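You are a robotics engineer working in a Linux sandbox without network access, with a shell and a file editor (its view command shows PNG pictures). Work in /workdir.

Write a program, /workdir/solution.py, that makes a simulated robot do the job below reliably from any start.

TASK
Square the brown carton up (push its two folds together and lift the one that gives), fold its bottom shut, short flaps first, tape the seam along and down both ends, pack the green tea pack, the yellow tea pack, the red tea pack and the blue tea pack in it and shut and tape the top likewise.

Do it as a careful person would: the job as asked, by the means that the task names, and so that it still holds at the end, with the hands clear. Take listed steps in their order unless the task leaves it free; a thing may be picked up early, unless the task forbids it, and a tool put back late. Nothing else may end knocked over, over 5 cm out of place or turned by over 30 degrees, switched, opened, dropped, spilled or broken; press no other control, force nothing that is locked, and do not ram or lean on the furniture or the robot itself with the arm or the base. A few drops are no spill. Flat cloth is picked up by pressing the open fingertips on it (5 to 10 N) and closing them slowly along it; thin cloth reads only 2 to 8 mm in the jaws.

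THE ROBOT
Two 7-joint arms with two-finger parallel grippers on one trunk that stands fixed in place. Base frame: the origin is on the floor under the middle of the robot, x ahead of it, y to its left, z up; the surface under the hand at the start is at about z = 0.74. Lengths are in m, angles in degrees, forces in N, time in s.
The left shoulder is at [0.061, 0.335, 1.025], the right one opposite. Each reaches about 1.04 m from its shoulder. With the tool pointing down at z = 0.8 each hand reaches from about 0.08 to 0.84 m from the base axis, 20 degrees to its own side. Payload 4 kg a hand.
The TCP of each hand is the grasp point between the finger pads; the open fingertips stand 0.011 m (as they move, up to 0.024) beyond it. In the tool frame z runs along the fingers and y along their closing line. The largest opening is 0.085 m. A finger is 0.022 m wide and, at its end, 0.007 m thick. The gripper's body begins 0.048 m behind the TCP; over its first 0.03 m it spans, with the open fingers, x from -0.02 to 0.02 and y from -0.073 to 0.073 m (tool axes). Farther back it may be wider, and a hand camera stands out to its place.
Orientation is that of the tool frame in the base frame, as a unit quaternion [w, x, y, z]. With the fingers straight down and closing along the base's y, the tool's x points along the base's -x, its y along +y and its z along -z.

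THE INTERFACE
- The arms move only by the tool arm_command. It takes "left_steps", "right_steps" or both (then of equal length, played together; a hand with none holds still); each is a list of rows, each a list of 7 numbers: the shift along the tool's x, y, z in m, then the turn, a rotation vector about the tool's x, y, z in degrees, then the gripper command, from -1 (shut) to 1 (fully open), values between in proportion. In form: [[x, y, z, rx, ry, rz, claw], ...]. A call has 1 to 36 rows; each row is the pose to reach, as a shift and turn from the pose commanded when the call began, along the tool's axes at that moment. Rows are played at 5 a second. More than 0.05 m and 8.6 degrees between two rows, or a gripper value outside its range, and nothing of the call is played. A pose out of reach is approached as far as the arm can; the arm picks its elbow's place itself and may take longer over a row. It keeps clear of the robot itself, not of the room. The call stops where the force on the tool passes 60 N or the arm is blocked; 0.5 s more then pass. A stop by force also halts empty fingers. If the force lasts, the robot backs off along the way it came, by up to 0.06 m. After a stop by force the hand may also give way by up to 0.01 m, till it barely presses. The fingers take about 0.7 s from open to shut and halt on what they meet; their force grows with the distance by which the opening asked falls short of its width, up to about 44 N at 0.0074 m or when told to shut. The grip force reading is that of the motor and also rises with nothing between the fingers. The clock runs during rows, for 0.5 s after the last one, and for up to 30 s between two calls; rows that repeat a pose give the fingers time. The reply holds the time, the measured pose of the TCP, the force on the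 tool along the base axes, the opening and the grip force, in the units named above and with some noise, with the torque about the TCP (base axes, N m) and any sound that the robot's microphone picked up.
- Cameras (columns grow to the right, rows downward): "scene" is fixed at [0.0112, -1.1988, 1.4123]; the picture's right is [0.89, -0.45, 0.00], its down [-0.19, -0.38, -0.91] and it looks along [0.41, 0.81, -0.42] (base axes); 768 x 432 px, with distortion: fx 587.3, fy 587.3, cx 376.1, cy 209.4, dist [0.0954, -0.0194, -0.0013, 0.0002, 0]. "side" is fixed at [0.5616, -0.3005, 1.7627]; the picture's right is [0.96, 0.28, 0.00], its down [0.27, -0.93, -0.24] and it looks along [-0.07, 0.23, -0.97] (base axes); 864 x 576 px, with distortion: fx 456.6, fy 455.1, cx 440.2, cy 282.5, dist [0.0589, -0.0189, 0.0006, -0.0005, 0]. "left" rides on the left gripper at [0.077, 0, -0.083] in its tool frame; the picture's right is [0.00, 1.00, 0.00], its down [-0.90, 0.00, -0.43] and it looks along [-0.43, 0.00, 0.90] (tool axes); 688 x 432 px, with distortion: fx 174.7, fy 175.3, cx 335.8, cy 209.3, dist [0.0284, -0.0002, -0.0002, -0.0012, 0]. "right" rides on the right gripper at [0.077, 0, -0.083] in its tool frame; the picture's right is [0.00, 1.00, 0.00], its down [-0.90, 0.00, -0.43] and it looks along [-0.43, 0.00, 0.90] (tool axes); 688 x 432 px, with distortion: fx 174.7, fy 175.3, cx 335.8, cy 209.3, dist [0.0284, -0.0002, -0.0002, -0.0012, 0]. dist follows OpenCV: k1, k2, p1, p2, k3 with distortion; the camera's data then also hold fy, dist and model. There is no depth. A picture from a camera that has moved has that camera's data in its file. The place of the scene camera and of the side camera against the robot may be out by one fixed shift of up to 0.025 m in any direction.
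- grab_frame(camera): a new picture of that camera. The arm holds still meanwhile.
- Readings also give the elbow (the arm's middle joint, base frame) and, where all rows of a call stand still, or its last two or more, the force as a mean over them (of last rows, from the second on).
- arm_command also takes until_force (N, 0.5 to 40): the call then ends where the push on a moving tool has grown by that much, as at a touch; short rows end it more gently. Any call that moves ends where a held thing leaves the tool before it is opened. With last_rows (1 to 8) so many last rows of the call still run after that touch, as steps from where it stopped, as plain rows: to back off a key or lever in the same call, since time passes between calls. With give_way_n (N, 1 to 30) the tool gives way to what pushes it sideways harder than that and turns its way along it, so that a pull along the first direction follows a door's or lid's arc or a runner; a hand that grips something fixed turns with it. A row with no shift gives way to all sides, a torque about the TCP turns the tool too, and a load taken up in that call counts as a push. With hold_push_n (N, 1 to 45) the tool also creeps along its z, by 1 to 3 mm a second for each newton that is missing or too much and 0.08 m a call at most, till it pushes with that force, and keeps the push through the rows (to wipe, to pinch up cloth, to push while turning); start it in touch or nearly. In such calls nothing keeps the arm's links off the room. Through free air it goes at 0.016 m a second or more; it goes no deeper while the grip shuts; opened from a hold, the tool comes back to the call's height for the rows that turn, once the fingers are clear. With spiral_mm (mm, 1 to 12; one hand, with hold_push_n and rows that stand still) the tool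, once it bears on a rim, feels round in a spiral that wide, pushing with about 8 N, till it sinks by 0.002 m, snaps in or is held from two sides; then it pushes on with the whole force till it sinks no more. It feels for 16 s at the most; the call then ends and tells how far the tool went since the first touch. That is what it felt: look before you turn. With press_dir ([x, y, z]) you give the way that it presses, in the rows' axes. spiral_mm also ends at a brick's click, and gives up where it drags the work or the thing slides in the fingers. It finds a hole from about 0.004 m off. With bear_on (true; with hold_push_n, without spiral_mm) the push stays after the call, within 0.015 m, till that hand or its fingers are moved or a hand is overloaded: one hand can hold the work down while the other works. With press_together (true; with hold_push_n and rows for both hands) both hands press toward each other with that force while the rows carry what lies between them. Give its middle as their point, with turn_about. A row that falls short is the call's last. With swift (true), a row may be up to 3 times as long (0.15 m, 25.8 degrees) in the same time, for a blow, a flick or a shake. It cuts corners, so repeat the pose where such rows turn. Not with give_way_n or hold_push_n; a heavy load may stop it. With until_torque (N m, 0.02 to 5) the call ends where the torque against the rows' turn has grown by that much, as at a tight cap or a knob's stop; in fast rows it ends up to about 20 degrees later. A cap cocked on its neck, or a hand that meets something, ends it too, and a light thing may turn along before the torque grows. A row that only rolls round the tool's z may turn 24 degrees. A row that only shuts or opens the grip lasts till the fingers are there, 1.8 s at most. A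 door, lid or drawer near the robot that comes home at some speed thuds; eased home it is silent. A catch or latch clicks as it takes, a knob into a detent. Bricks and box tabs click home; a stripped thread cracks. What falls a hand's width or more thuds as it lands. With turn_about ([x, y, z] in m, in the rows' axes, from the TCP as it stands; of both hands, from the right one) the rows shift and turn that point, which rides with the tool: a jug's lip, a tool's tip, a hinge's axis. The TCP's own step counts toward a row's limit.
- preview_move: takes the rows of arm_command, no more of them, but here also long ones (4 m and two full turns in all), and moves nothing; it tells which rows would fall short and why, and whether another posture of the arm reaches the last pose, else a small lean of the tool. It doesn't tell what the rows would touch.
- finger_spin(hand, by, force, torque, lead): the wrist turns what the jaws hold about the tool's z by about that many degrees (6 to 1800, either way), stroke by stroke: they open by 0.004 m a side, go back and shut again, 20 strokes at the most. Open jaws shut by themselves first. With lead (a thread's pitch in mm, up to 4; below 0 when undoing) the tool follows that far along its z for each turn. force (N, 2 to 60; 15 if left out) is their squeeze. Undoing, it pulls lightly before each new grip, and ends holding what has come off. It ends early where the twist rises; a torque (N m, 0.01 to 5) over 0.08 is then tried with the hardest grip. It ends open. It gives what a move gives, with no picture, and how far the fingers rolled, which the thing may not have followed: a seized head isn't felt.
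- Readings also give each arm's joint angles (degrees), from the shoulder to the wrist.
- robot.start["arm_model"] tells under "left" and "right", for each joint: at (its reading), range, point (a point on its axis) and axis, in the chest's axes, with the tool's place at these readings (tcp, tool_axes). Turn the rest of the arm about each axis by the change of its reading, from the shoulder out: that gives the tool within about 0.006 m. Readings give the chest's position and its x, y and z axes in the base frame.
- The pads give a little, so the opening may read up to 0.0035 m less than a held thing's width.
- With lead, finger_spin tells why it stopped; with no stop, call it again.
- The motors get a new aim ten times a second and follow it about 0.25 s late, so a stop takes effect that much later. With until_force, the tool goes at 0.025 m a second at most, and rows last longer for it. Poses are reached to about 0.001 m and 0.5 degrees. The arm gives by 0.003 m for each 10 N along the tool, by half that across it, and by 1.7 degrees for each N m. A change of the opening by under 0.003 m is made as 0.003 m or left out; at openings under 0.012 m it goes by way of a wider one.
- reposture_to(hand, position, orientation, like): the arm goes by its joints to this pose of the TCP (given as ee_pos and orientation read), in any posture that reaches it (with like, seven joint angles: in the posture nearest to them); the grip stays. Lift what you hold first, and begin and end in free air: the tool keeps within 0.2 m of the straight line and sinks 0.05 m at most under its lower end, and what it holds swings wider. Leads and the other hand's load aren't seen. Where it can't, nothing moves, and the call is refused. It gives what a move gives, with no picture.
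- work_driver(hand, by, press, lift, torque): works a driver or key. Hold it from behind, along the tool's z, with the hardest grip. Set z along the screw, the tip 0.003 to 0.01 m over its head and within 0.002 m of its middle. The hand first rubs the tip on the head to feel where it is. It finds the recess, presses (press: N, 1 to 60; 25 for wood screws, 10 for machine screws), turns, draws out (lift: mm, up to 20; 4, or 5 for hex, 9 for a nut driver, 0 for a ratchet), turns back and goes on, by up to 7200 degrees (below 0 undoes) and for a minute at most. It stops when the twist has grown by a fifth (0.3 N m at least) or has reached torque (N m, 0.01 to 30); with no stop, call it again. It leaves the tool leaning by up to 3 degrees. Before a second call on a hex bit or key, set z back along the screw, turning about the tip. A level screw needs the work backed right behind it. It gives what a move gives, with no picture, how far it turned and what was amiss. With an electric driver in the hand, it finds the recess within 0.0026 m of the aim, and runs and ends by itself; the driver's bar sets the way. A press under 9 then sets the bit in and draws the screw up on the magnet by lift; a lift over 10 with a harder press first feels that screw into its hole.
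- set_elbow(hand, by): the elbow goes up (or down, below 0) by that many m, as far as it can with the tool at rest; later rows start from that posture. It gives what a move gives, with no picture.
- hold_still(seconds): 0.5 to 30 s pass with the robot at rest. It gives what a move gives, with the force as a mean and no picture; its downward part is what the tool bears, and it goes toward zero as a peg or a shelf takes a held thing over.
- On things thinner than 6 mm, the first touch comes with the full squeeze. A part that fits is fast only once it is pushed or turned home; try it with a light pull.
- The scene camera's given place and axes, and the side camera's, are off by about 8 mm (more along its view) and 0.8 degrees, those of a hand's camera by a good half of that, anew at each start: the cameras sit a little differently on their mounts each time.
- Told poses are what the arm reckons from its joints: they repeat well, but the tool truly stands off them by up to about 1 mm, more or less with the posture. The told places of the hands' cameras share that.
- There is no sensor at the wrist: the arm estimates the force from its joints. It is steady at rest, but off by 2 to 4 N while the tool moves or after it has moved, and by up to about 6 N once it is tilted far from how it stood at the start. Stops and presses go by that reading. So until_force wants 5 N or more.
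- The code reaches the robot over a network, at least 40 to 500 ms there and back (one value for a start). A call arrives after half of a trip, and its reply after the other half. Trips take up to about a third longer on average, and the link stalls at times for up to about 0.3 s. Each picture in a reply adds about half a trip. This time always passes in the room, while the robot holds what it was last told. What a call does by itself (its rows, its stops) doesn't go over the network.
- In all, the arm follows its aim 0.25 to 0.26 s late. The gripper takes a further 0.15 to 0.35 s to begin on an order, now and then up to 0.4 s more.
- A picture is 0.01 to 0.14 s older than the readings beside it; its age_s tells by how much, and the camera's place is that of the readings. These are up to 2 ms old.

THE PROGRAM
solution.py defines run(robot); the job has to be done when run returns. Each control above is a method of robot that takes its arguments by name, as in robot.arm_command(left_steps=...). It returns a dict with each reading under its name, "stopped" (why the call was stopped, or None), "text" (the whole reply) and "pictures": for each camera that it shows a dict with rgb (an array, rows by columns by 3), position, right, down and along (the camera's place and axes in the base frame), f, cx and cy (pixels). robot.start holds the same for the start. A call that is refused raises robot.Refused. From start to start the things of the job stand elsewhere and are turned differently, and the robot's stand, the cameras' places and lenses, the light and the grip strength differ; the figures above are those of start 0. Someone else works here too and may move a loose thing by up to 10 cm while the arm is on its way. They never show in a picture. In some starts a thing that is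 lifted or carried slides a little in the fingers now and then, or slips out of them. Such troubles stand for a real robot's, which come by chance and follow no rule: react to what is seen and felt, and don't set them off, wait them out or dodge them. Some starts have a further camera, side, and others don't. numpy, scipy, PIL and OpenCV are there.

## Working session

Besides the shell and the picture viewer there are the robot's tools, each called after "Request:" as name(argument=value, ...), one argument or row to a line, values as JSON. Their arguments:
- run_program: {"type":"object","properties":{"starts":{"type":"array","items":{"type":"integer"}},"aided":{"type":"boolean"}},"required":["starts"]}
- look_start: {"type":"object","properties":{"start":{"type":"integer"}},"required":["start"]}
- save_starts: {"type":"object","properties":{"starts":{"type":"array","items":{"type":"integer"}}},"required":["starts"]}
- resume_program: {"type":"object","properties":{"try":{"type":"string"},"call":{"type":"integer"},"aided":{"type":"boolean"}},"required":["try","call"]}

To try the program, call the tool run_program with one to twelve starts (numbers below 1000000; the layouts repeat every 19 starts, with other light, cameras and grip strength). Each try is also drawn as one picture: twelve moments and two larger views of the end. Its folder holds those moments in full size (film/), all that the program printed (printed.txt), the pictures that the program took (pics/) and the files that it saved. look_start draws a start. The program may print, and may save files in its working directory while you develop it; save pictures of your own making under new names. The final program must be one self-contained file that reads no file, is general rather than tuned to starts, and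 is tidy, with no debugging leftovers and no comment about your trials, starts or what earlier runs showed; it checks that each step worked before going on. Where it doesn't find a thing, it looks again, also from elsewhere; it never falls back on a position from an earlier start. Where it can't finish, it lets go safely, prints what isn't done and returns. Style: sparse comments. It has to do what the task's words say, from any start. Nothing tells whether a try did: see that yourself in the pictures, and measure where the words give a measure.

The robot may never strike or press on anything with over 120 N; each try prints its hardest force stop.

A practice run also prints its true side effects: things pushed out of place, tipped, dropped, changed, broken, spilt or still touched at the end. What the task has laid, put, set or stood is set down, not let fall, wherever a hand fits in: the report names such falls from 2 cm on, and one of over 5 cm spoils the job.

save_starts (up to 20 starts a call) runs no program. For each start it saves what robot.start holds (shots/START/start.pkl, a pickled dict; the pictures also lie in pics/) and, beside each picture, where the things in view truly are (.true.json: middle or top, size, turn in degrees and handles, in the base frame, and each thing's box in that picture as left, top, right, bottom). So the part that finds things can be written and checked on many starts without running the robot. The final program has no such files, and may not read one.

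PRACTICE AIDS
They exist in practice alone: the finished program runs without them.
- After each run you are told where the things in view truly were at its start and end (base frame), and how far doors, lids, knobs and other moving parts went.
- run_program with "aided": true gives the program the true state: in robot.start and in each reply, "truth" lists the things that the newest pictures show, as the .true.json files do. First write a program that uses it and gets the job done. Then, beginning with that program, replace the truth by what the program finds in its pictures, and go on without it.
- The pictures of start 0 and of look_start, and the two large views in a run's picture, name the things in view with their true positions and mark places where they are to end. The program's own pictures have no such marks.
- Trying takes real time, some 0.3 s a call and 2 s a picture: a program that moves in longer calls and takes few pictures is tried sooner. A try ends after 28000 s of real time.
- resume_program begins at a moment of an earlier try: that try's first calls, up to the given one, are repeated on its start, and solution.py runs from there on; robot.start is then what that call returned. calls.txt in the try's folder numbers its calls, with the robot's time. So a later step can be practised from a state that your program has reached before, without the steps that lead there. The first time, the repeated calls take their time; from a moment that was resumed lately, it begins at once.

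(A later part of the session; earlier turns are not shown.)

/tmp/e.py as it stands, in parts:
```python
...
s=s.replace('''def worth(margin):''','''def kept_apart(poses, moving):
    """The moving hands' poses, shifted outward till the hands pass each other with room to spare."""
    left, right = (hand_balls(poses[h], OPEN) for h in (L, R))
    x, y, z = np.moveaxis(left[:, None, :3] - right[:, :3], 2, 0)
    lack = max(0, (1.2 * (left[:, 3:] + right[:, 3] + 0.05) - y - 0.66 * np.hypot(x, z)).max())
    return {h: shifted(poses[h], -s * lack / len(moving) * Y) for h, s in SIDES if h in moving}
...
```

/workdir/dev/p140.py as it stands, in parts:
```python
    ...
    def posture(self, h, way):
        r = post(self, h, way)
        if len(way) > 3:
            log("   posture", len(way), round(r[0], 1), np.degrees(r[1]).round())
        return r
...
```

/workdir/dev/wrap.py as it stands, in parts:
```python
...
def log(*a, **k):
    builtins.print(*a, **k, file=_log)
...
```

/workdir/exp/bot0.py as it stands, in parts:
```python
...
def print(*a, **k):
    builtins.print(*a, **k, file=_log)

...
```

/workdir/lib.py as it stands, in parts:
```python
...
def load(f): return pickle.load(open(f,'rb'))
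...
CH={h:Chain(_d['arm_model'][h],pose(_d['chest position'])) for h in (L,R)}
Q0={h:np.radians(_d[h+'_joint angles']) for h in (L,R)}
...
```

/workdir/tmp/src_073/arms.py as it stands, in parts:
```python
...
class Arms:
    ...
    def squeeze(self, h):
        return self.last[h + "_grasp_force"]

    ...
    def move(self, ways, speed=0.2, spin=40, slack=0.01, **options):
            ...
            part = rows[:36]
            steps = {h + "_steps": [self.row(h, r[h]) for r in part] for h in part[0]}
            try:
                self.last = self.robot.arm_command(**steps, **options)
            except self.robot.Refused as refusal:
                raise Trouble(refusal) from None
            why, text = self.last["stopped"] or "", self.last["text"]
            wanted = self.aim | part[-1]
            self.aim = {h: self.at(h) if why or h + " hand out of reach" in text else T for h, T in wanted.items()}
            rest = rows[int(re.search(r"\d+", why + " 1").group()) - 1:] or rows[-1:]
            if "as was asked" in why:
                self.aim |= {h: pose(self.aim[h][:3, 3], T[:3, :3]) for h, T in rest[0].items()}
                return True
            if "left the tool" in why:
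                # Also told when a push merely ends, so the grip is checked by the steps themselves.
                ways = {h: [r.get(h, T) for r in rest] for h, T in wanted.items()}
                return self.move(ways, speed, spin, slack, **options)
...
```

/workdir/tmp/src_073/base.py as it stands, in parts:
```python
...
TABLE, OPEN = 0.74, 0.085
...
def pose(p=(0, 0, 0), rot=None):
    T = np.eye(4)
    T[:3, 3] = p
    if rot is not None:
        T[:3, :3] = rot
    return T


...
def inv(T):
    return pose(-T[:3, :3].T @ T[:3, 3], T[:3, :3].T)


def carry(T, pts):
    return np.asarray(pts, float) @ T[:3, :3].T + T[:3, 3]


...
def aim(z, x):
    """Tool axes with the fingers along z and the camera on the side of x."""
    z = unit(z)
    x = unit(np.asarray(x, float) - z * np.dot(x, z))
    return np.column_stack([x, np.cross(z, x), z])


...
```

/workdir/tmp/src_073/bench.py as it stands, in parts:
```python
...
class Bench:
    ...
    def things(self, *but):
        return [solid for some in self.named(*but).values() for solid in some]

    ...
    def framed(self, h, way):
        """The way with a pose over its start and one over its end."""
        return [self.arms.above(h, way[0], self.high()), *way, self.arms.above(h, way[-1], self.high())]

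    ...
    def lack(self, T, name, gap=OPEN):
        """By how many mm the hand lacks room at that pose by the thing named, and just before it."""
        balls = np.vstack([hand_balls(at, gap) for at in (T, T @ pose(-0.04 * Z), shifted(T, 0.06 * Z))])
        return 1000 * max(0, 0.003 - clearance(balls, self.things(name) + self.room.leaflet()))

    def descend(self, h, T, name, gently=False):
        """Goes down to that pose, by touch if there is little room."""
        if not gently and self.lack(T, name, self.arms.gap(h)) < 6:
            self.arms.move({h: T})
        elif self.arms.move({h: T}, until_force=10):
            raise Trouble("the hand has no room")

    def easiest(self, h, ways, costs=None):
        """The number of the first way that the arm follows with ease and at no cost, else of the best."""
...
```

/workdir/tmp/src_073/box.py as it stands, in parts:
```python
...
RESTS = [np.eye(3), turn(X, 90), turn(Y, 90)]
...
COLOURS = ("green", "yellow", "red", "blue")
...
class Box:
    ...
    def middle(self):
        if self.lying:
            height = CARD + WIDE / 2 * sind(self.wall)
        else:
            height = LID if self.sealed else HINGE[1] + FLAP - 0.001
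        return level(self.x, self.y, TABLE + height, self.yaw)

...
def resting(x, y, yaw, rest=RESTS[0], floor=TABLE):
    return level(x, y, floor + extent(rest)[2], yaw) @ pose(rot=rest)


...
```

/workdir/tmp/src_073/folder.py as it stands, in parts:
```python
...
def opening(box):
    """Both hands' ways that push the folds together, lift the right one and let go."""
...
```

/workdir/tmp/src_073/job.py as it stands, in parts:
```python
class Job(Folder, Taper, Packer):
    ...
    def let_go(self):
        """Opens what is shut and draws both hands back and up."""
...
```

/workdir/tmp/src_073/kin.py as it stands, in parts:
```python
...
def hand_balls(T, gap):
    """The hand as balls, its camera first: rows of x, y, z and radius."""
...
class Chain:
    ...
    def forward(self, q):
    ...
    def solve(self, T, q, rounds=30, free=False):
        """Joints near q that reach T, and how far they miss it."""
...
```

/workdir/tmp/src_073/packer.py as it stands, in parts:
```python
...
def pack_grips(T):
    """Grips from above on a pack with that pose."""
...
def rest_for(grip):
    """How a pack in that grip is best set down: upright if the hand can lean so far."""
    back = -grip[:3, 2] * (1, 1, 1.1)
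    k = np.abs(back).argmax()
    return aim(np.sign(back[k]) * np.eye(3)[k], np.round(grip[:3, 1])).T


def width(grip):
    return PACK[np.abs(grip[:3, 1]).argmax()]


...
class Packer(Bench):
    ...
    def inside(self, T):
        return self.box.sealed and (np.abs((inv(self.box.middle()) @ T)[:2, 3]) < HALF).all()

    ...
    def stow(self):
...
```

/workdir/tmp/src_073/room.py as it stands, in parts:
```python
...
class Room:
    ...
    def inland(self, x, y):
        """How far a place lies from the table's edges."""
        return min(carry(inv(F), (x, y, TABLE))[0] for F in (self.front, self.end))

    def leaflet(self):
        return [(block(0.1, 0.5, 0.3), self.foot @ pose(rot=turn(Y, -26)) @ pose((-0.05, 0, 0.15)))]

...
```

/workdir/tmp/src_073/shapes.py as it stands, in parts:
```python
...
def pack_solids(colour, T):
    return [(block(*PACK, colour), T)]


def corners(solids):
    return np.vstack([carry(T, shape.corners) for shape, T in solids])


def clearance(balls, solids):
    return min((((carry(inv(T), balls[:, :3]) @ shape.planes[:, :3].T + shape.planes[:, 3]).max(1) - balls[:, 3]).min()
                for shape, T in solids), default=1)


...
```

```bash
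cd /workdir && cut -c1-220 runs/076_start140/log.txt | head -70; ls runs/074_start140/pics | tail -8
```

```text
~ sweep red 0.35
red [[ 0.287 -0.     0.958  0.534]
 [ 0.958  0.    -0.287 -0.305]
 [ 0.     1.     0.     0.766]
 [ 0.     0.     0.     1.   ]] 0.3525529660037877
== 16 stow call 419 cpu 2
~ easiest right 27 of 84 cost 6.2 least 6.2
   posture 6 21.4 [ -2.  37.  -4.  69.  -2.  88. -18.]
~ easiest right 0 of 8 cost 3.0 least 3.0
420 [860] park:2 L:F0,1,0 g85.1 | 0.423 -0.219 y-93.0 w90.0 f[0 -0 0 0] off 21mm 90d
   to left [0.4   0.486 1.07 ] [ 0. -0. -1.] [1. 0. 0.] [ -73.   51. -110.   91. -131. -105.  149.] 12
   posture 7 15.7 [  5.  31.  10.  58.  -9. 101. -14.]
421 [861] carrying:9 R:F-2,3,0 g84.8 | 0.423 -0.219 y-93.0 w90.0 f[0 -0 0 0] off 21mm 90d
   to right [ 0.48  -0.451  1.09 ] [ 0.41 -0.   -0.91] [0.89 0.19 0.4 ] [ -92.   16.  -86.  101. -166.  -54. -165.] 9
422 [874] carrying:9 reposture_to R:F0,1,-1 g84.8 [ -92   15  -85  100 -165  -54 -164]->[  4  30   9  57  -9 101 -13] | 0.423 -0.219 y-93.0 w90.0 f[0 -0 0 0] off 21mm 90d
423 [875] carrying:9 R:F0,2,-2 g84.8 | 0.423 -0.219 y-93.0 w90.0 f[0 -0 0 0] off 21mm 90d
   to right [ 0.539 -0.306  0.972] [-0.25  0.07 -0.97] [ 0.93 -0.28 -0.26] [  5.  37.   9.  70.  -9.  88. -12.] 20
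424 [877] descend:3 R:F-1,2,-1 g84.8 | 0.423 -0.219 y-93.0 w90.0 f[0 -0 0 0] off 21mm 90d
   to right [ 0.554 -0.311  0.844] [-0.25  0.07 -0.97] [ 0.93 -0.28 -0.26] [  4.  47.   8.  76. -10.  72. -10.] 20
~ pack red 0.57 err 0.6mm -0.0
427 [879] descend:3 R:F0,1,-2 g84.8 | 0.423 -0.219 y-93.0 w90.0 f[0 -0 0 0] off 21mm 90d
   to right [ 0.547 -0.307  0.815] [-0.25  0.08 -0.97] [ 0.92 -0.28 -0.26] [  4.  48.   8.  79. -10.  68. -10.] 20
428 [881] descend:4 R:F0,2,0 g84.8 | 0.423 -0.219 y-93.0 w90.0 f[0 -0 0 0] off 21mm 90d
   to right [ 0.54  -0.305  0.786] [-0.25  0.08 -0.97] [ 0.92 -0.28 -0.26] [  4.  50.   7.  82. -11.  63. -10.] 20
429 [882] clasp:3 R:F1,2,0 g72.0 | 0.423 -0.219 y-93.0 w90.0 f[0 -0 0 0] off 21mm 90d
   to right [ 0.54  -0.305  0.786] [-0.25  0.08 -0.97] [ 0.92 -0.28 -0.26] [  4.  50.   7.  82. -11.  63. -10.] 20
430 [884] clasp:4 R:F0,1,2 g69.1 | 0.423 -0.219 y-93.0 w90.0 f[0 -0 0 0] off 21mm 90d
   to right [ 0.54  -0.305  0.786] [-0.25  0.08 -0.97] [ 0.92 -0.28 -0.26] [  4.  50.   7.  82. -11.  63. -10.] 20
431 [886] bring:14 R:F-1,2,-2 g66.4 s0 | 0.423 -0.219 y-93.0 w90.0 f[0 -0 0 0] off 21mm 90d >heard: thud >stopped in row 6 (right hand): the held thing left the tool; the commanded pose is now the measured one
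432 [887] bring:14 L:F1,1,0 g85.1 s0 R:F-1,2,-1 g66.4 s0 | 0.423 -0.219 y-93.0 w90.0 f[0 -0 0 0] off 21mm 90d
   to left [0.4   0.486 1.07 ] [ 0. -0. -1.] [1. 0. 0.] [ -73.   51. -110.   91. -131. -105.  149.] 12
   to right [ 0.54  -0.305  1.02 ] [-0.25  0.08 -0.97] [ 0.92 -0.28 -0.26] [  4.  36.   8.  63.  -8.  96. -14.] 20
   to right [ 0.54  -0.305  1.02 ] [-0.25  0.08 -0.97] [ 0.92 -0.28 -0.26] [  4.  36.   8.  63.  -8.  96. -14.] 20
433 [891] bring:15 R:F0,1,-2 g66.4 s0 | 0.423 -0.219 y-93.1 w90.0 f[-0 0 1 0] off 21mm 90d
   to right [ 0.42  -0.027  1.02 ] [-0.   -0.26 -0.97] [-0.    0.97 -0.26] [ 37.  33. -18.  70.  18.  91.  36.] 26
!! stow the red tea pack slipped out of the fingers
436 [894] let_go:4 L:F0,1,0 g85.1 R:F0,1,-2 g85.1 | 0.423 -0.219 y-93.1 w90.0 f[-0 0 1 0] off 21mm 90d
   to left [0.4   0.486 1.07 ] [ 0. -0. -1.] [1. 0. 0.] [ -73.   51. -110.   91. -131. -105.  149.] 12
   to right [ 0.42  -0.027  1.02 ] [-0.   -0.26 -0.97] [-0.    0.97 -0.26] [ 37.  32. -18.  70.  18.  91.  36.] 26
437 [895] let_go:5 L:F0,1,0 g85.1 R:F0,1,-2 g85.1 | 0.423 -0.219 y-93.1 w90.0 f[-0 0 1 0] off 21mm 90d
   to left [0.4   0.486 1.07 ] [ 0. -0. -1.] [1. 0. 0.] [ -73.   51. -110.   91. -131. -105.  149.] 12
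   to right [ 0.42  -0.027  1.02 ] [-0.   -0.26 -0.97] [-0.    0.97 -0.26] [ 37.  32. -18.  70.  18.  91.  36.] 26
438 [896] let_go:7 L:F0,1,0 g85.1 R:F0,1,-2 g85.1 | 0.423 -0.219 y-93.1 w90.0 f[-0 0 1 0] off 21mm 90d
   to left [0.4   0.486 1.07 ] [ 0. -0. -1.] [1. 0. 0.] [ -73.   51. -110.   91. -131. -105.  149.] 12
   to right [ 0.42  -0.027  1.02 ] [-0.   -0.26 -0.97] [-0.    0.97 -0.26] [ 37.  32. -18.  70.  18.  91.  36.] 26
== 17 stow call 438 cpu 3
439 [897] look_around:3 L:F0,0,-1 g85.1 R:F-1,1,-2 g85.1 | 0.423 -0.219 y-93.1 w90.0 f[-0 -0 0 0] off 21mm 90d
   to left [0.4   0.586 1.09 ] [ 0. -0. -1.] [1. 0. 0.] [ -78.   53. -107.   78. -126. -111.  167.] 6
   to right [ 0.42  -0.127  1.09 ] [-0.   -0.26 -0.97] [-0.    0.97 -0.26] [ 27.  21. -17.  75.  17.  95.  47.] 22
440 [904] look_around:3 reposture_to R:F-1,2,-2 g85.1 [ 26  21 -17  75  16  94  46]->[-58  39 -88  79  39  97 157] | 0.423 -0.219 y-93.0 w90.0 f[0 -0 0 0] off 21mm 90d
441 [909] look_around:3 L:F0,2,-1 g85.1 R:F-2,2,-2 g85.1 | 0.423 -0.219 y-93.1 w90.0 f[-0 -0 0 0] off 21mm 90d
   to left [0.47 0.03 1.09] [ 0. -0. -1.] [-1.  0. -0.] [  15.   33.  -43.   62. -158.  -93.  -52.] 17
   to right [ 0.47 -0.33  1.09] [ 0.  0. -1.] [-1.  0.  0.] [-47.  36. -86.  81.  36.  95. 145.] 22
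445 [912] look_around:3 L:e-2,1,0 F-1,-1,0 g85.1 R:F0,2,-1 g85.1 | 0.423 -0.219 y-93.1 w90.0 f[-0 -0 0 0] off 21mm 90d
   to left [0.47 0.13 1.09] [ 0. -0. -1.] [-1.  0. -0.] [  -2.   25.  -46.   74. -162.  -88.  -41.] 13
   to right [ 0.47 -0.43  1.09] [ 0.  0. -1.] [-1.  0.  0.] [-59.  39. -88.  79.  39.  97. 157.] 18
446 [917] look_around:3 reposture_to L:F0,1,-2 g85.1 [  -1   25  -45   73 -162  -88  -41]->[ -51   47 -105   96 -148  -69 -127] | 0.423 -0.219 y-93.1 w90.0 f[-0 -0 0 0] off 21mm 90d
447 [920] look_around:3 L:F0,2,-1 g85.1 R:F-2,0,-1 g85.1 | 0.423 -0.219 y-93.1 w90.0 f[-0 -0 0 0] off 21mm 90d
   to left [0.45 0.07 1.04] [ 0.09 -0.51 -0.85] [-0.25 -0.84  0.48] [ -36.   45.  -94.  101. -145.  -56. -138.] 30
   to right [ 0.45 -0.37  1.04] [ 0.09  0.51 -0.85] [-0.25  0.84  0.48] [-75.  39. -79.  94.   8.  72. 101.] 41
451 [923] look_around:3 L:F-1,1,-3 g85.1 R:F-1,1,0 g85.1 | 0.423 -0.219 y-93.1 w90.0 f[-0 -0 0 0] off 21mm 90d
   to left [0.45 0.17 1.09] [ 0.09 -0.51 -0.85] [-0.25 -0.84  0.48] [ -52.   48. -105.   96. -149.  -69. -128.] 26
   to right [ 0.45 -0.47  1.09] [ 0.09  0.51 -0.85] [-0.25  0.84  0.48] [-78.  42. -78.  77.  10.  89. 108.] 28
452 [936] look_around:3 reposture_to L:F-1,2,-2 g85.1 [ -52   47 -105   96 -149  -68 -127]->[ -49   37 -108  102 -123  -80  126] | 0.423 -0.219 y-93.0 w90.0 f[0 -0 1 0] off 21mm 90d
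453 [940] look_around:3 L:F0,1,1 g85.1 R:F-2,1,0 g85.1 | 0.423 -0.219 y-93.1 w90.0 f[-0 -0 0 0] off 21mm 90d
   to left [0.48 0.15 1.09] [ 0.41  0.   -0.91] [ 0.9  -0.19  0.4 ] [ -28.   33.  -96.   97. -124.  -80.  118.] 37
   to right [ 0.48 -0.45  1.09] [ 0.41  0.   -0.91] [0.9  0.19 0.4 ] [-77.   5. -58. 101.  -4.  54.  32.] 25
~ box 0.12 0.431 -0.227 y-98.4 w90.0 f[0 0 0 0]  err 8.4 8.3 y-5.3 w0.0
~ MOVED gun [ 0.4297 -0.5449] [ 0.4333 -0.5217]
~ sweep red 0.36
459_left.json
459_left.png
460_right.json
460_right.png
465_left.json
465_left.png
466_right.json
466_right.png
```

```bash
cd /workdir && cat dev/mock.py | head -80; cat lib.py | head -50; cat py
```

```text
"""Kinematic dry run of the job."""
import sys
from lib import *
for _f in ['arms','box','job']:
    exec(compile(open(f'/workdir/src/{_f}.py').read(),_f,'exec'))
class Mock:
    def __init__(s):
        s.q=dict(Q0); s.t=0; s.reset(); s.start=dict(_d0); s.start.update(s.reply())
    def reset(s): s.m={L:99,R:99}; s.c=s.g=s.leaf=9; s.notes=[]; s.st={L:0,R:0}
    def reply(s,text=''):
        r={'stopped':None,'text':text,'clock':s.t}
        for h in (L,R):
            T=CH[h].forward(s.q[h])[0]; x,y,z,w=Rot.from_matrix(T[:3,:3]).as_quat()
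            r.update({h+'_ee_pos':T[:3,3],h+'_orientation':[w,x,y,z],h+'_joint angles':np.degrees(s.q[h]),h+'_wrist_force':[0,0,0],h+'_finger_gap':0.02})
        return r
    def arm_command(s,**k):
        hs=[h for h in (L,R) if h+'_steps' in k]; base={h:s.job.arms.aim[h] for h in hs}
        for i in range(len(k[hs[0]+'_steps'])):
            for h in hs:
                r=k[h+'_steps'][i]; T=base[h]@pose(r[:3],Rot.from_rotvec(np.radians(r[3:6])).as_matrix())
                s.q[h],miss=CH[h].solve(T,s.q[h],12); s.m[h]=min(s.m[h],CH[h].margin(s.q[h]) if miss<1e-3 else -1000*miss); s.st[h]=max(s.st[h],stretch(h,T))
            s.c=min(s.c,gapof(balls(L,s.q[L])[6:],balls(R,s.q[R])[6:])); s.t+=0.2
            if s.job.arms.opening[R]==0:
                G=put(CH[R].forward(s.q[R])[0]@inv(GUN_GRIP),GUN); s.g=min(s.g,gapof(G,balls(L,s.q[L])))
                s.leaf=min(s.leaf,((s.job.room.edge+0.41-G[:,0])*cosd(26)+(G[:,2]-.74)*sind(26)-G[:,3]+9*(G[:,1]<s.job.room.packs-0.46)).min())
            for h in hs:
                G=balls(h,s.q[h]); s.leaf=min(s.leaf,((s.job.room.edge+0.41-G[:,0])*cosd(26)+(G[:,2]-.74)*sind(26)-G[:,3]).min())
        s.t+=0.8
        return s.reply()
    def hold_still(s,seconds): s.t+=seconds; return s.reply()
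    def reposture_to(s,hand,like,**k):
        s.notes.append(f'RE{hand[0]}{np.abs(np.degrees(s.q[hand])-like).max():.0f}'+'F'*int(like[5]*s.q[hand][5]<0)); s.q[hand]=np.radians(like); s.t+=5; return s.reply()
_d0=load('/workdir/shots/0/start.pkl')
def apart_most(a,b): return 0
class Eyes:
    def __init__(s,*a): pass
    def look(s,*h): return []
class Room:
    def __init__(s,edge,packs): s.edge,s.packs=edge,packs
    def flat_place(s): return dict(x=max(0.41,s.edge+0.14),y=s.packs-0.22,yaw=-93)
    def work_place(s): return vec(max(0.43,s.edge+0.12),s.packs-0.25,TABLE)
    def tape_place(s):
        x,y=max(s.edge+0.13,0.39),min(s.packs-0.15,-0.2)
        return x,y,bearing((x-0.057,y+0.335))+np.interp(math.hypot(x-.057,y+.335),(.33,.52),(9,-10))-180
_begin=Arms.begin
def begin(self,ways,*a,**k):
    if os.environ.get('V'):
        for h,w in ways.items():
            if len(w)>1:
                m,q=self.posture(h,w[1:]); qs=track(h,w[1:2]+stepped(w[1:]),q)
                j='-' if qs is None else np.unravel_index(np.argmin(np.minimum(CH[h].high-np.array(qs),np.array(qs)-CH[h].low)),(len(qs),7))
                self.robot.notes.append('%s[%d j%s@%s %d %d]'%(h[0],max(m,-99),qs and j[1]+1,qs and '%d/%d'%(j[0],len(qs)),max(-99,self.posture(h,w)[0]),max(-99,self.posture(h,w+[raised(w[-1],w[0][2,3])])[0])))
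    return _begin(self,ways,*a,**k)
Arms.begin=begin
def dry(edge,packs,gun):
    m=Mock(); j=m.job=Job(m); j.room=Room(edge,packs); j.box=Box(edge+0.17,packs-0.24,-80); j.gun=level(*gun[:2],0.769,gun[2])@pose((0.141,-0.049,0))
    j.learn=j.find_box=j.find_gun=lambda *a,**k:None
    print('layout',edge,packs,gun)
    for f in j.steps():
        m.reset(); f()
        print('  %-9s t %3d margin %3d %3d stretch %.2f %.2f clear %.3f'%(f.__name__,m.t,m.m[L],m.m[R],m.st[L],m.st[R],m.c),'gun %.3f leaf %.3f'%(m.g,m.leaf),*m.notes)
LAY={16:(0.21,0.03,(0.45,-0.52,7)),9:(0.37,0.04,(0.66,-0.5,3)),14:(0.3,-0.12,(0.53,-0.66,15)),1:(0.37,-0.05,(0.68,-0.58,-5))}
if __name__=='__main__':
    for k in sys.argv[1:]: dry(*LAY[int(k)])
import glob, os, pickle, json
for _f in ['base','kin','arms','box','cam','shapes','fit','eyes','room','see','bench','folder','taper','packer','job']:
    if os.path.exists(f'/workdir/src/{_f}.py'): exec(compile(open(f'/workdir/src/{_f}.py').read(),f'/workdir/src/{_f}.py','exec'))
np.set_printoptions(precision=4, suppress=True, linewidth=170)
from PIL import Image, ImageDraw
def load(f): return pickle.load(open(f,'rb'))
def plane(v,F,x0,x1,y0,y1,res):
    xs=np.arange(x0,x1,res); ys=np.arange(y1,y0,-res)
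    g=np.stack([*np.meshgrid(xs,ys),np.zeros((len(ys),len(xs)))],-1)
    return v.sample(carry(F,g))
def grid(im,x0,x1,y0,y1,res,step=0.01):
    im=im.copy()
    for x in np.arange(np.ceil(x0/step),x1/step):
        for y in np.arange(np.ceil(y0/step),y1/step):
            big=(x%5==0 and y%5==0)
            cv2.circle(im,(int(round((x*step-x0)/res)),int(round((y1-y*step)/res))),2 if big else 1,(0,255,255) if big else (255,255,255),-1)
            if big: cv2.putText(im,f'{x*step*1000:.0f},{y*step*1000:.0f}',(int((x*step-x0)/res)+3,int((y1-y*step)/res)-3),0,0.35,(0,255,255))
    return im
def save(im,f='/workdir/tmp/a.png'): Image.fromarray(np.clip(im,0,255).astype(np.uint8)).save(f)
_d=load('/workdir/shots/0/start.pkl')
CH={h:Chain(_d['arm_model'][h],pose(_d['chest position'])) for h in (L,R)}
Q0={h:np.radians(_d[h+'_joint angles']) for h in (L,R)}
def sind(a): return math.sin(math.radians(a))
def cosd(a): return math.cos(math.radians(a))
def tool_at(point, rot, local): return pose(np.array(point) - rot @ np.array(local), rot)
def bestq(h,path):
    best=(-1,None)
    for q in CH[h].postures(path[0],Q0[h]):
        if CH[h].margin(q)<=best[0]: continue
        e,m=CH[h].follow(path,q)
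        if m>best[0]: best=(m,q)
    return best
def leaning(to, deg, cam=1):
    to = unit(to)
    return turn(np.cross(Z, to), deg) @ aim(-Z, -cam * to)
def gun_at(p, way, lean):
    side = np.cross(-Z, -way)
    return pose(p, turn(np.cross(Z, way), lean) @ np.column_stack([-Z, -way, side]))
HAND0=np.array([(0,s*.045,0,.012) for s in (1,-1)]+[(0,s*.053,-.045,.021) for s in (1,-1)]+[(0,s*.035,-.07,.022) for s in (1,-1)]+[(.06,s*.028,-.16,.025) for s in (1,-1)]+[(0,0,-.075,.03),(0,0,-.11,.042),(0,0,-.15,.042),(0,0,-.19,.04),(0,0,-.23,.04),(0,0,-.27,.045),(0,0,-.31,.055),(.083,0,-.097,.022),(-.045,0,-.115,.027)])
GUN=np.array([(-.275,.031,0,.028),(-.23,.031,0,.025),(-.185,.031,0,.025),(-.1,.057,0,.058),(-.04,.01,0,.03),(0,0,0,.027)])
def put(T,S): return np.column_stack([carry(T,S[:,:3]),S[:,3]])
def balls(h,q):
    T,p,a=CH[h].forward(q)
    t=np.linspace(0,1,6)[1:-1,None]
    arm=np.vstack([np.c_[p[1]+(p[3]-p[1])*t,[.05]*4],np.c_[p[3]+(p[5]-p[3])*t,[.045]*4],[[*p[1],.07],[*p[3],.07],[*p[0],.05]]])
    return np.vstack([put(T,HAND0),arm])
def gapof(A,B):
    return (np.linalg.norm(A[:,None,:3]-B[None,:,:3],axis=2)-A[:,None,3]-B[None,:,3]).min()
def track(h,path,q):
    out=[]
#!/bin/bash
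cd /workdir; PYTHONPATH=$PYTHONPATH:/workdir exec python3 "$@"
```

View /workdir/runs/074_start140/film.png

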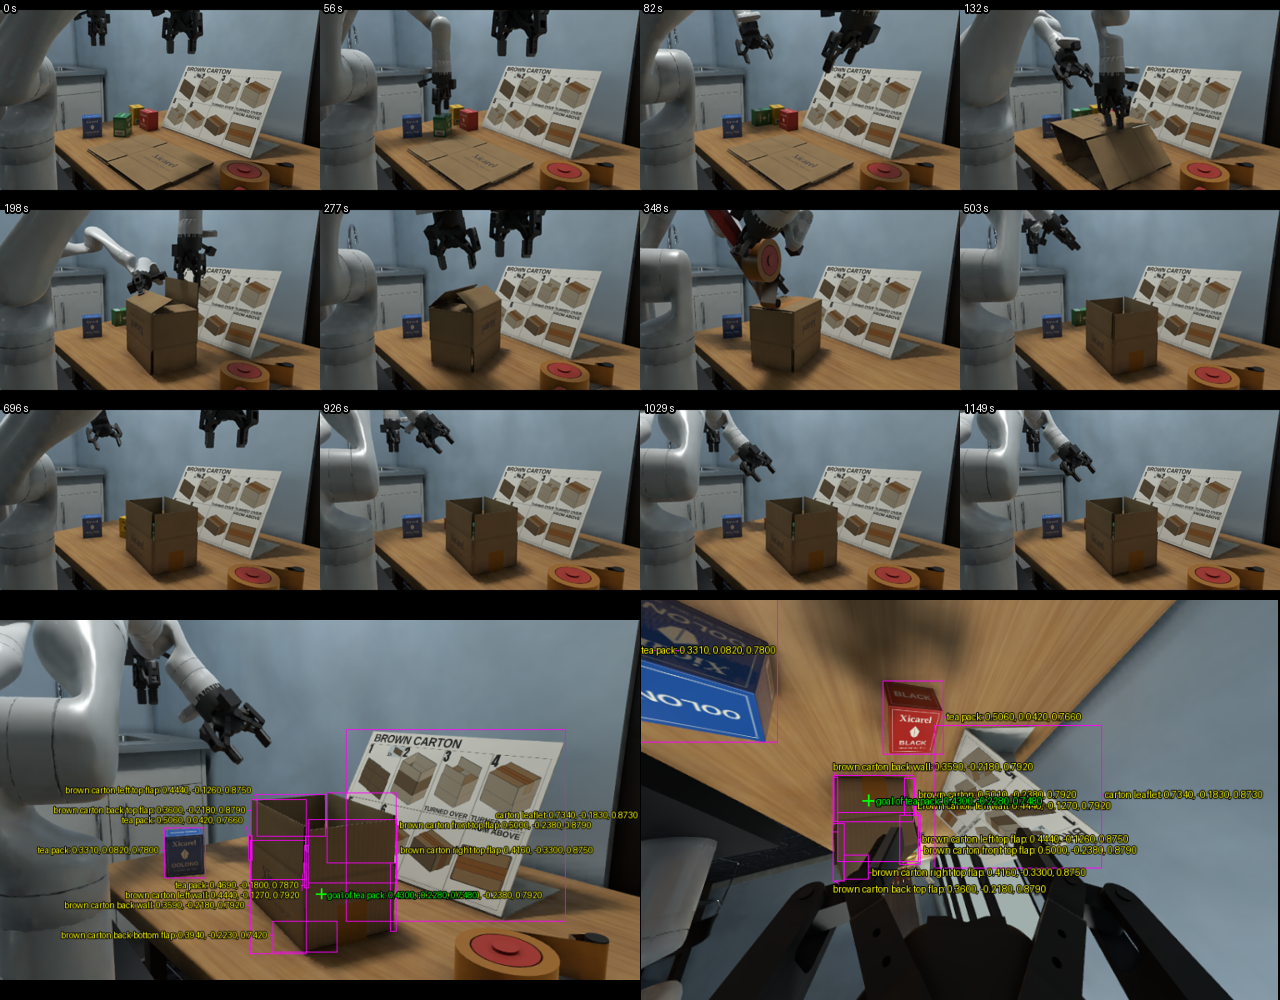

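```bash
cd /workdir && cat > tmp/k140.py <<'E'
from lib import *
import sys,time
def alive(v):
    if isinstance(v, dict) and "class" in v:
        o = object.__new__(globals()[v["class"]]); vars(o).update(alive(v["vars"])); return o
    return {k: alive(x) for k, x in v.items()} if isinstance(v, dict) else v
def job_from(f):
    st=load(f)
    class Rb: pass
    rb=Rb(); rb.start=dict(load('/workdir/shots/0/start.pkl')); rb.start['arm_model']=st['model']
    j=Job(rb); vars(j).update(alive(st['d'])); return j
if __name__=='__main__':
    j=job_from('runs/075_start140/state295.pkl')
    for yaw in (1,91):
        F=j.packs['red']=resting(0.506,0.042,yaw,RESTS[1])
        colour='red';h=R
        def cost(grip):
            T = F @ grip
            return (j.lack(T, colour, width(grip) + 0.015) + 5 * (1 + T[2, 2]) + 6 * abs(T[2, 1]) + 6 * (abs(rest_for(grip)[2, 2]) < 0.5) + 10 * (width(grip) > 0.075))
        grips=list(pack_grips(F)); i=j.easiest(h,[[F@g] for g in grips],[cost(g) for g in grips]); A=F@grips[i]
        print(yaw,A[:3,2].round(2),A[:3,0].round(2),cost(grips[i]),j.arms.posture(h,j.framed(h,[A]))[0],j.arms.posture(h,j.framed(h,[A@pose(-0.06*Z),A]))[0])
        for T in (A,A@pose(-0.06*Z)): print(np.linalg.norm(T[:3,3]-0.31*T[:3,2]-j.arms.chain[h].points[1]))
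E
./py tmp/k140.py
```

```text
1 [ 0.22 -0.69 -0.69] [-0.01  0.71 -0.71] 2.4238205913900632 15.304328487116623 -17.29584816423432
0.7204164653625199
0.7490786683215839
91 [ 0.71  0.01 -0.71] [0.71 0.01 0.71] 1.4644660940672627 33.65786019159374 30.60027911286444
0.42672196129235446
0.40736077878313887
```

```bash
cd /workdir && grep -n "def off" -A5 src/base.py && grep -n "def apart" -A4 src/base.py && grep -n "def clearance" -A12 src/*.py && cat src/room.py && ls -d runs/*/ | while read d; do [ -f $d/log.txt ] && grep -m1 -H "== [0-9]* stow call" $d/log.txt; done | tail -32
```

```text
107:def off(A, B):
108-    """How far two poses lie apart, with a degree counted as 2 mm."""
109-    return np.dot(apart(A, B), (1, 0.002))
110-
111-
112-def blend(A, B, t):
102:def apart(A, B):
103-    return (np.linalg.norm(A[:3, 3] - B[:3, 3]),
104-            math.degrees(np.linalg.norm(rotvec(A[:3, :3].T @ B[:3, :3]))))
105-
106-
src/shapes.py:91:def clearance(balls, solids):
src/shapes.py-92-    return min((((carry(inv(T), balls[:, :3]) @ shape.planes[:, :3].T + shape.planes[:, 3]).max(1) - balls[:, 3]).min()
src/shapes.py-93-                for shape, T in solids), default=1)
src/shapes.py-94-
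src/shapes.py-95-
src/shapes.py-96-def seen(view, solids, others=()):
src/shapes.py-97-    """Of each solid, which of its points the view shows."""
src/shapes.py-98-    eye = view.T[:3, 3]
src/shapes.py-99-    shown = np.concatenate([shape.facing(carry(inv(T), eye)) for shape, T in solids])
src/shapes.py-100-    pts = np.vstack([carry(T, shape.points) for shape, T in solids])
src/shapes.py-101-    shown[shown] = view.shows(pts[shown])
src/shapes.py-102-    owner = np.repeat(np.arange(len(solids)), [len(shape.points) for shape, _ in solids])
src/shapes.py-103-    for i, (shape, T) in enumerate((*solids, *others)):


def votes(views, hue, grid):
    """For each point, the share of the views showing it in which it has that colour."""
    shown = np.array([view.shows(grid) for view in views])
    return (shown * [view.sample(grid, view.hue(hue)) for view in views]).sum(0) / (shown.sum(0) + 0.5)


def spots(views, hue, height, count):
    """The likeliest places on the table for a thing whose top has that colour and height."""
    grid = table_grid(0.008)
    share = ndimage.gaussian_filter(votes(views, hue, grid + height * Z) ** 2, 2)
    share -= ndimage.gaussian_filter(share, 6)
    peaks = (share == ndimage.maximum_filter(share, 11)) & (share > 0.01)
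    return grid[peaks][np.argsort(-share[peaks])[:count]]


def border(wood, F, reach, half):
    """The frame near F that has bare wood on its +x side and none on the other, all along its y."""
    line = np.array([[(x, y, 0, 1) for y in np.linspace(-half, half, 50)] for x in (0.007, -0.007)])
    for span, step in ((reach, (0.008, 0.03, 2)), ((0.008, 0.03 * bool(reach[1]), 2), (0.002, 0.01, 0.4))):
        frames = np.array([F @ level(x, y, 0, yaw) for x, y, yaw in lattice(span, step)])
        inner, outer = (wood(frames @ pts.T) for pts in line)
        F = frames[(inner - outer).mean(1).argmax()]
    return F


class Room:
    """Where there is room to work: on the table, before the leaflet, between the packs and the gun."""

    def __init__(self, views, packs, gun, shoulder):
        def wood(pts):
            return pick(share, *((pts[:, k] - grid[0, 0, k]) / 0.005 for k in (1, 0)))

        grid = table_grid(0.005)
        share = votes(views, "brown", grid).astype(np.float32)
        self.front = border(wood, level(0.3, -0.3, TABLE, 0), (0.23, 0, 22), 0.4)
        self.end = border(wood, self.front @ level(0.3, 0.55, 0, -90), (0.3, 0, 0), 0.28)
        self.foot = border(wood, self.front @ level(0.4, 0.15, 0, 180), (0.16, 0.27, 26), 0.21)
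        self.packs = max(-0.075, min(T[1, 3] for T in packs) - 0.04)
        self.gun, self.shoulder = gun, shoulder

    def edge(self, y):
        return self.front[0, 3] + (y - self.front[1, 3]) * self.front[0, 1] / self.front[1, 1]

    def inland(self, x, y):
        """How far a place lies from the table's edges."""
        return min(carry(inv(F), (x, y, TABLE))[0] for F in (self.front, self.end))

    def leaflet(self):
        return [(block(0.1, 0.5, 0.3), self.foot @ pose(rot=turn(Y, -26)) @ pose((-0.05, 0, 0.15)))]

    def work_place(self):
        y = np.clip(corners(gun_solids(self.gun))[:, 1].max() + 0.215, self.packs - 0.27, self.packs - 0.215)
        return dict(x=max(0.43, self.edge(y) + 0.12), y=y, yaw=-98)

    def tape_place(self):
        """Here the seam points at the right shoulder, so that one pull lays the whole strip."""
        y = min(self.packs - 0.15, -0.2)
        x = max(0.415, self.edge(y) + 0.13)
        out = vec(x, y) - self.shoulder[:2]
        return dict(x=x, y=y, yaw=bearing(out) + np.interp(np.linalg.norm(out), (0.33, 0.52), (14, -6)) - 180)
runs/062_start55//log.txt:== 11 stow call 187 cpu 49
runs/062_start60//log.txt:== 11 stow call 191 cpu 54
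runs/062_start62//log.txt:== 12 stow call 209 cpu 51
runs/062_start73//log.txt:== 11 stow call 187 cpu 49
runs/065_start100//log.txt:== 12 stow call 202 cpu 52
runs/065_start101//log.txt:== 11 stow call 186 cpu 60
runs/065_start102//log.txt:== 11 stow call 196 cpu 57
runs/065_start103//log.txt:== 12 stow call 216 cpu 58
runs/065_start104//log.txt:== 11 stow call 186 cpu 47
runs/065_start105//log.txt:== 11 stow call 187 cpu 50
runs/065_start106//log.txt:== 11 stow call 186 cpu 53
runs/066_start107//log.txt:== 11 stow call 186 cpu 50
runs/066_start108//log.txt:== 11 stow call 188 cpu 56
runs/066_start109//log.txt:== 13 stow call 233 cpu 57
runs/066_start110//log.txt:== 15 stow call 259 cpu 66
runs/066_start111//log.txt:== 11 stow call 188 cpu 50
runs/066_start112//log.txt:== 11 stow call 187 cpu 49
runs/067_start101//log.txt:== 11 stow call 189 cpu 60
runs/067_start108//log.txt:== 11 stow call 187 cpu 53
runs/067_start110//log.txt:== 15 stow call 253 cpu 64
runs/067_start16//log.txt:== 11 stow call 188 cpu 55
runs/068_start113//log.txt:== 11 stow call 184 cpu 56
runs/068_start114//log.txt:== 11 stow call 188 cpu 53
runs/068_start115//log.txt:== 11 stow call 183 cpu 53
runs/068_start116//log.txt:== 11 stow call 188 cpu 55
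runs/068_start117//log.txt:== 12 stow call 216 cpu 62
runs/068_start118//log.txt:== 11 stow call 191 cpu 56
runs/068_start119//log.txt:== 12 stow call 214 cpu 63
runs/072_start108//log.txt:== 11 stow call 189 cpu 53
runs/072_start127//log.txt:== 11 stow call 191 cpu 58
runs/075_start140//log.txt:== 11 stow call 201 cpu 56
runs/076_start140//log.txt:== 16 stow call 419 cpu 2
```

```bash
cd /workdir && cat > tmp/dead.py <<'E'
"""Kinematic dry run of stow for packs fallen anywhere."""
from lib import *
import sys,time,re
def alive(v):
    if isinstance(v, dict) and "class" in v:
        o = object.__new__(globals()[v["class"]]); vars(o).update(alive(v["vars"])); return o
    return {k: alive(x) for k, x in v.items()} if isinstance(v, dict) else v
D0=load('/workdir/shots/0/start.pkl')
class Mock:
    class Refused(Exception): pass
    def __init__(s):
        s.q=dict(Q0); s.start=dict(D0); s.job=None; s.start.update(s.reply()); s.clear=9
    def reply(s,text=''):
        r={'stopped':None,'text':text}
        for h in (L,R):
            T=CH[h].forward(s.q[h])[0]; x,y,z,w=Rot.from_matrix(T[:3,:3]).as_quat()
            r.update({h+'_ee_pos':T[:3,3],h+'_orientation':[w,x,y,z],h+'_joint angles':np.degrees(s.q[h]),h+'_wrist_force':[0,0,0],h+'_finger_gap':s.job.arms.opening[h] if s.job else OPEN,h+'_grasp_force':9})
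        return r
    def arm_command(s,**k):
        hs=[h for h in (L,R) if h+'_steps' in k]; base={h:s.job.arms.aim[h] for h in hs}; text=''
        j=s.job; others=j.things(s.colour)+j.room.leaflet()
        for i in range(len(k[hs[0]+'_steps'])):
            for h in hs:
                r=k[h+'_steps'][i]; T=base[h]@pose(r[:3],Rot.from_rotvec(np.radians(r[3:6])).as_matrix())
                s.q[h],miss=CH[h].solve(T,s.q[h],12)
                if miss>0.004 and i==len(k[h+'_steps'])-1: text+=h+' hand out of reach'
                c=clearance(hand_balls(T,j.arms.opening[h]),others)
                if c<s.clear: s.clear=c; s.where='/'.join(sys._getframe(n).f_code.co_name for n in (2,3))+'*'*('until_force' in k)
        return s.reply(text)
    def hold_still(s,seconds): return s.reply()
    def reposture_to(s,hand,like,position,orientation):
        w,x,y,z=orientation
        s.q[hand]=CH[hand].solve(pose(position,Rot.from_quat([x,y,z,w]).as_matrix()),np.radians(like))[0]; return s.reply()
class Done(Exception): pass
class Dry(Job):
    def find_pack(s,h,c): return s.packs.pop(c)
    def seek_pack(s,c): s.packs[c]=s.true
    def measure_pack(s,h,c):
        if sys._getframe(1).f_code.co_name=='stow': raise Done
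    def set_down(s,h,c,goal):
        Job.set_down(s,h,c,goal); s.true=goal; s.notes.append(h[0]+'%d'%np.abs(goal[2,:3]).argmax())
states=[]
for d in sorted(glob.glob('runs/06[568]_start1*')):
    m=re.findall(r'== \d+ stow call (\d+)',open(d+'/log.txt').read())
    states+=[f'{d}/state{int(c):03d}.pkl' for c in m]
def trial(seed,verbose=False):
    rng=np.random.default_rng(seed)
    f=states[rng.integers(len(states))]
    m=Mock(); j=m.job=Dry(m); vars(j).update(alive(load(f)['d'])); j.notes=[]
    c=m.colour=next(c for c in COLOURS if c not in j.stowed)
    while True:
        F=resting(rng.uniform(0.3,0.72),j.box.y+rng.uniform(-0.15,0.5),rng.uniform(0,180),RESTS[rng.integers(3)])
        pts=corners(pack_solids(c,F)); pts=np.vstack([pts,F[:3,3]])
        if not j.inside(F) and j.room.inland(*F[:2,3])>0.03 and clearance(np.column_stack([pts,np.zeros(len(pts))]),j.things(c)+j.room.leaflet())>0.003 and carry(inv(j.room.foot),F[:3,3])[0]>0: break
    j.true=j.packs[c]=F; ok=False
    for j.tries in range(14):
        try: j.stow()
        except Done: ok=True; break
        except (Trouble,ValueError) as t: j.notes.append('!'+str(t)[-5:]); j.let_go()
    if not ok or len(j.notes)>2 or any('!' in n for n in j.notes) or m.clear<-0.012 or verbose:
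        print(seed,'OK ' if ok else 'BAD',f[5:17],F[:2,3].round(2),(inv(j.box.middle())@F)[:2,3].round(2),np.abs(F[2,:3]).argmax(),'%.0f'%(1000*m.clear),m.where,*j.notes,flush=True)
    return ok
if __name__=='__main__':
    a,b=map(int,sys.argv[1:3]); t=time.time()
    print(sum(trial(s) for s in range(a,b)),'of',b-a,round(time.time()-t))
E
(timeout 550 ./py tmp/dead.py 0 70 > tmp/d0.txt 2>&1 & timeout 550 ./py tmp/dead.py 70 140 > tmp/d1.txt 2>&1; wait); cat tmp/d0.txt tmp/d1.txt | cut -c1-200
```

```text
7 BAD 068_start119 [ 0.63 -0.02] [-0.17  0.13] 0 25 move/descend r0 r0 r0 r0 r0 r0 r0 r0 r0 r0 r0 r0 r0 r0
15 BAD 068_start119 [ 0.64 -0.1 ] [-0.1   0.15] 0 27 move/bring r0 r0 r0 r0 r0 r0 r0 r0 r0 r0 r0 r0 r0 r0
37 BAD 065_start102 [ 0.58 -0.33] [0.08 0.16] 0 -12 move/rise !reach !reach !reach !reach !reach !reach !reach !reach !reach !reach !reach !reach !reach !reach
38 BAD 065_start104 [ 0.69 -0.33] [0.09 0.22] 0 7 move/set_down* r0 r0 !reach r0 !reach r0 !reach r0 !reach r0 !reach r0 !reach r0 !reach r0 !reach r0 !reach r0 !reach r0 !reach r0 !reach r0 !reach
47 OK  065_start101 [ 0.62 -0.05] [-0.18  0.17] 0 13 move/descend r0 r0 !reach r2
52 BAD 068_start119 [0.54 0.01] [-0.19  0.03] 1 33 move/set_down r1 r1 r1 r1 r1 r1 r1 r1 r1 r1 r1 r1 r1 r1
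55 BAD 068_start119 [ 0.67 -0.18] [-0.02  0.18] 0 30 move/descend r0 r0 r0 r0 r0 r0 r0 r0 r0 r0 r0 r0 r0 r0
59 BAD 068_start115 [ 0.65 -0.36] [0.05 0.17] 1 36 move/set_down* r1 r1 r1 r1 r1 r1 r1 r1 r1 r1 r1 r1 r1 r1
63 of 70 344
72 BAD 068_start119 [0.54 0.18] [-0.36  0.  ] 1 31 move/descend* l1 r1 r1 r1 r1 r1 r1 r1 r1 r1 r1 r1 r1 r1
80 BAD 068_start118 [ 0.61 -0.25] [0.03 0.14] 0 13 move/grip r0 !reach !reach !reach !reach !reach !reach !reach !reach !reach !reach !reach !reach !reach
81 BAD 065_start100 [0.49 0.01] [-0.18 -0.02] 0 73 move/begin !reach !reach !reach !reach !reach !reach !reach !reach !reach !reach !reach !reach !reach !reach
88 BAD 066_start110 [0.42 0.1 ] [-0.44 -0.08] 0 41 move/descend !reach !reach !reach !reach !reach !reach !reach !reach !reach !reach !reach !reach !reach !reach
90 BAD 066_start111 [ 0.59 -0.31] [0.04 0.17] 0 -33 move/grip !reach !reach !reach !reach !reach !reach !reach !reach !reach !reach !reach !reach !reach !reach
93 BAD 068_start119 [ 0.53 -0.02] [-0.15  0.02] 0 -2 move/grip !reach !reach !reach !reach !reach !reach !reach !reach !reach !reach !reach !reach !reach !reach
95 OK  066_start108 [ 0.47 -0.02] [-0.16  0.02] 0 10 move/set_down r0 !reach r2
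97 BAD 065_start102 [ 0.48 -0.04] [-0.19  0.03] 0 5 move/set_down r0 !reach r0 !reach r0 !reach r0 !reach r0 !reach r0 !reach r0 !reach r0 !reach r0 !reach r0 !reach r0 !reach r0 !reach r0 !reach r0 !
99 BAD 068_start119 [0.54 0.01] [-0.19  0.03] 1 33 move/descend r1 r1 r1 r1 r1 r1 r1 r1 r1 r1 r1 r1 r1 r1
110 OK  066_start110 [ 0.52 -0.03] [-0.32  0.04] 0 3 move/descend !reach !reach !reach !reach !reach r2
112 BAD 065_start103 [ 0.33 -0.03] [-0.16 -0.13] 1 9 move/descend r1 r1 r1 r1 r1 r1 r1 r1 r1 r1 r1 r1 r1 r1
119 BAD 066_start108 [0.61 0.2 ] [-0.4   0.12] 0 15 move/grip l0 !reach !reach !reach !reach !reach !reach !reach !reach !reach !reach
120 BAD 065_start105 [ 0.54 -0.03] [-0.23  0.08] 0 71 move/begin !reach !reach !reach !reach !reach !reach !reach !reach !reach !reach !reach !reach !reach !reach
123 BAD 065_start100 [0.37 0.21] [-0.36 -0.16] 1 23 move/descend r1 r1 r1 r1 r1 r1 r1 r1 r1 r1 r1 r1 r1 r1
```

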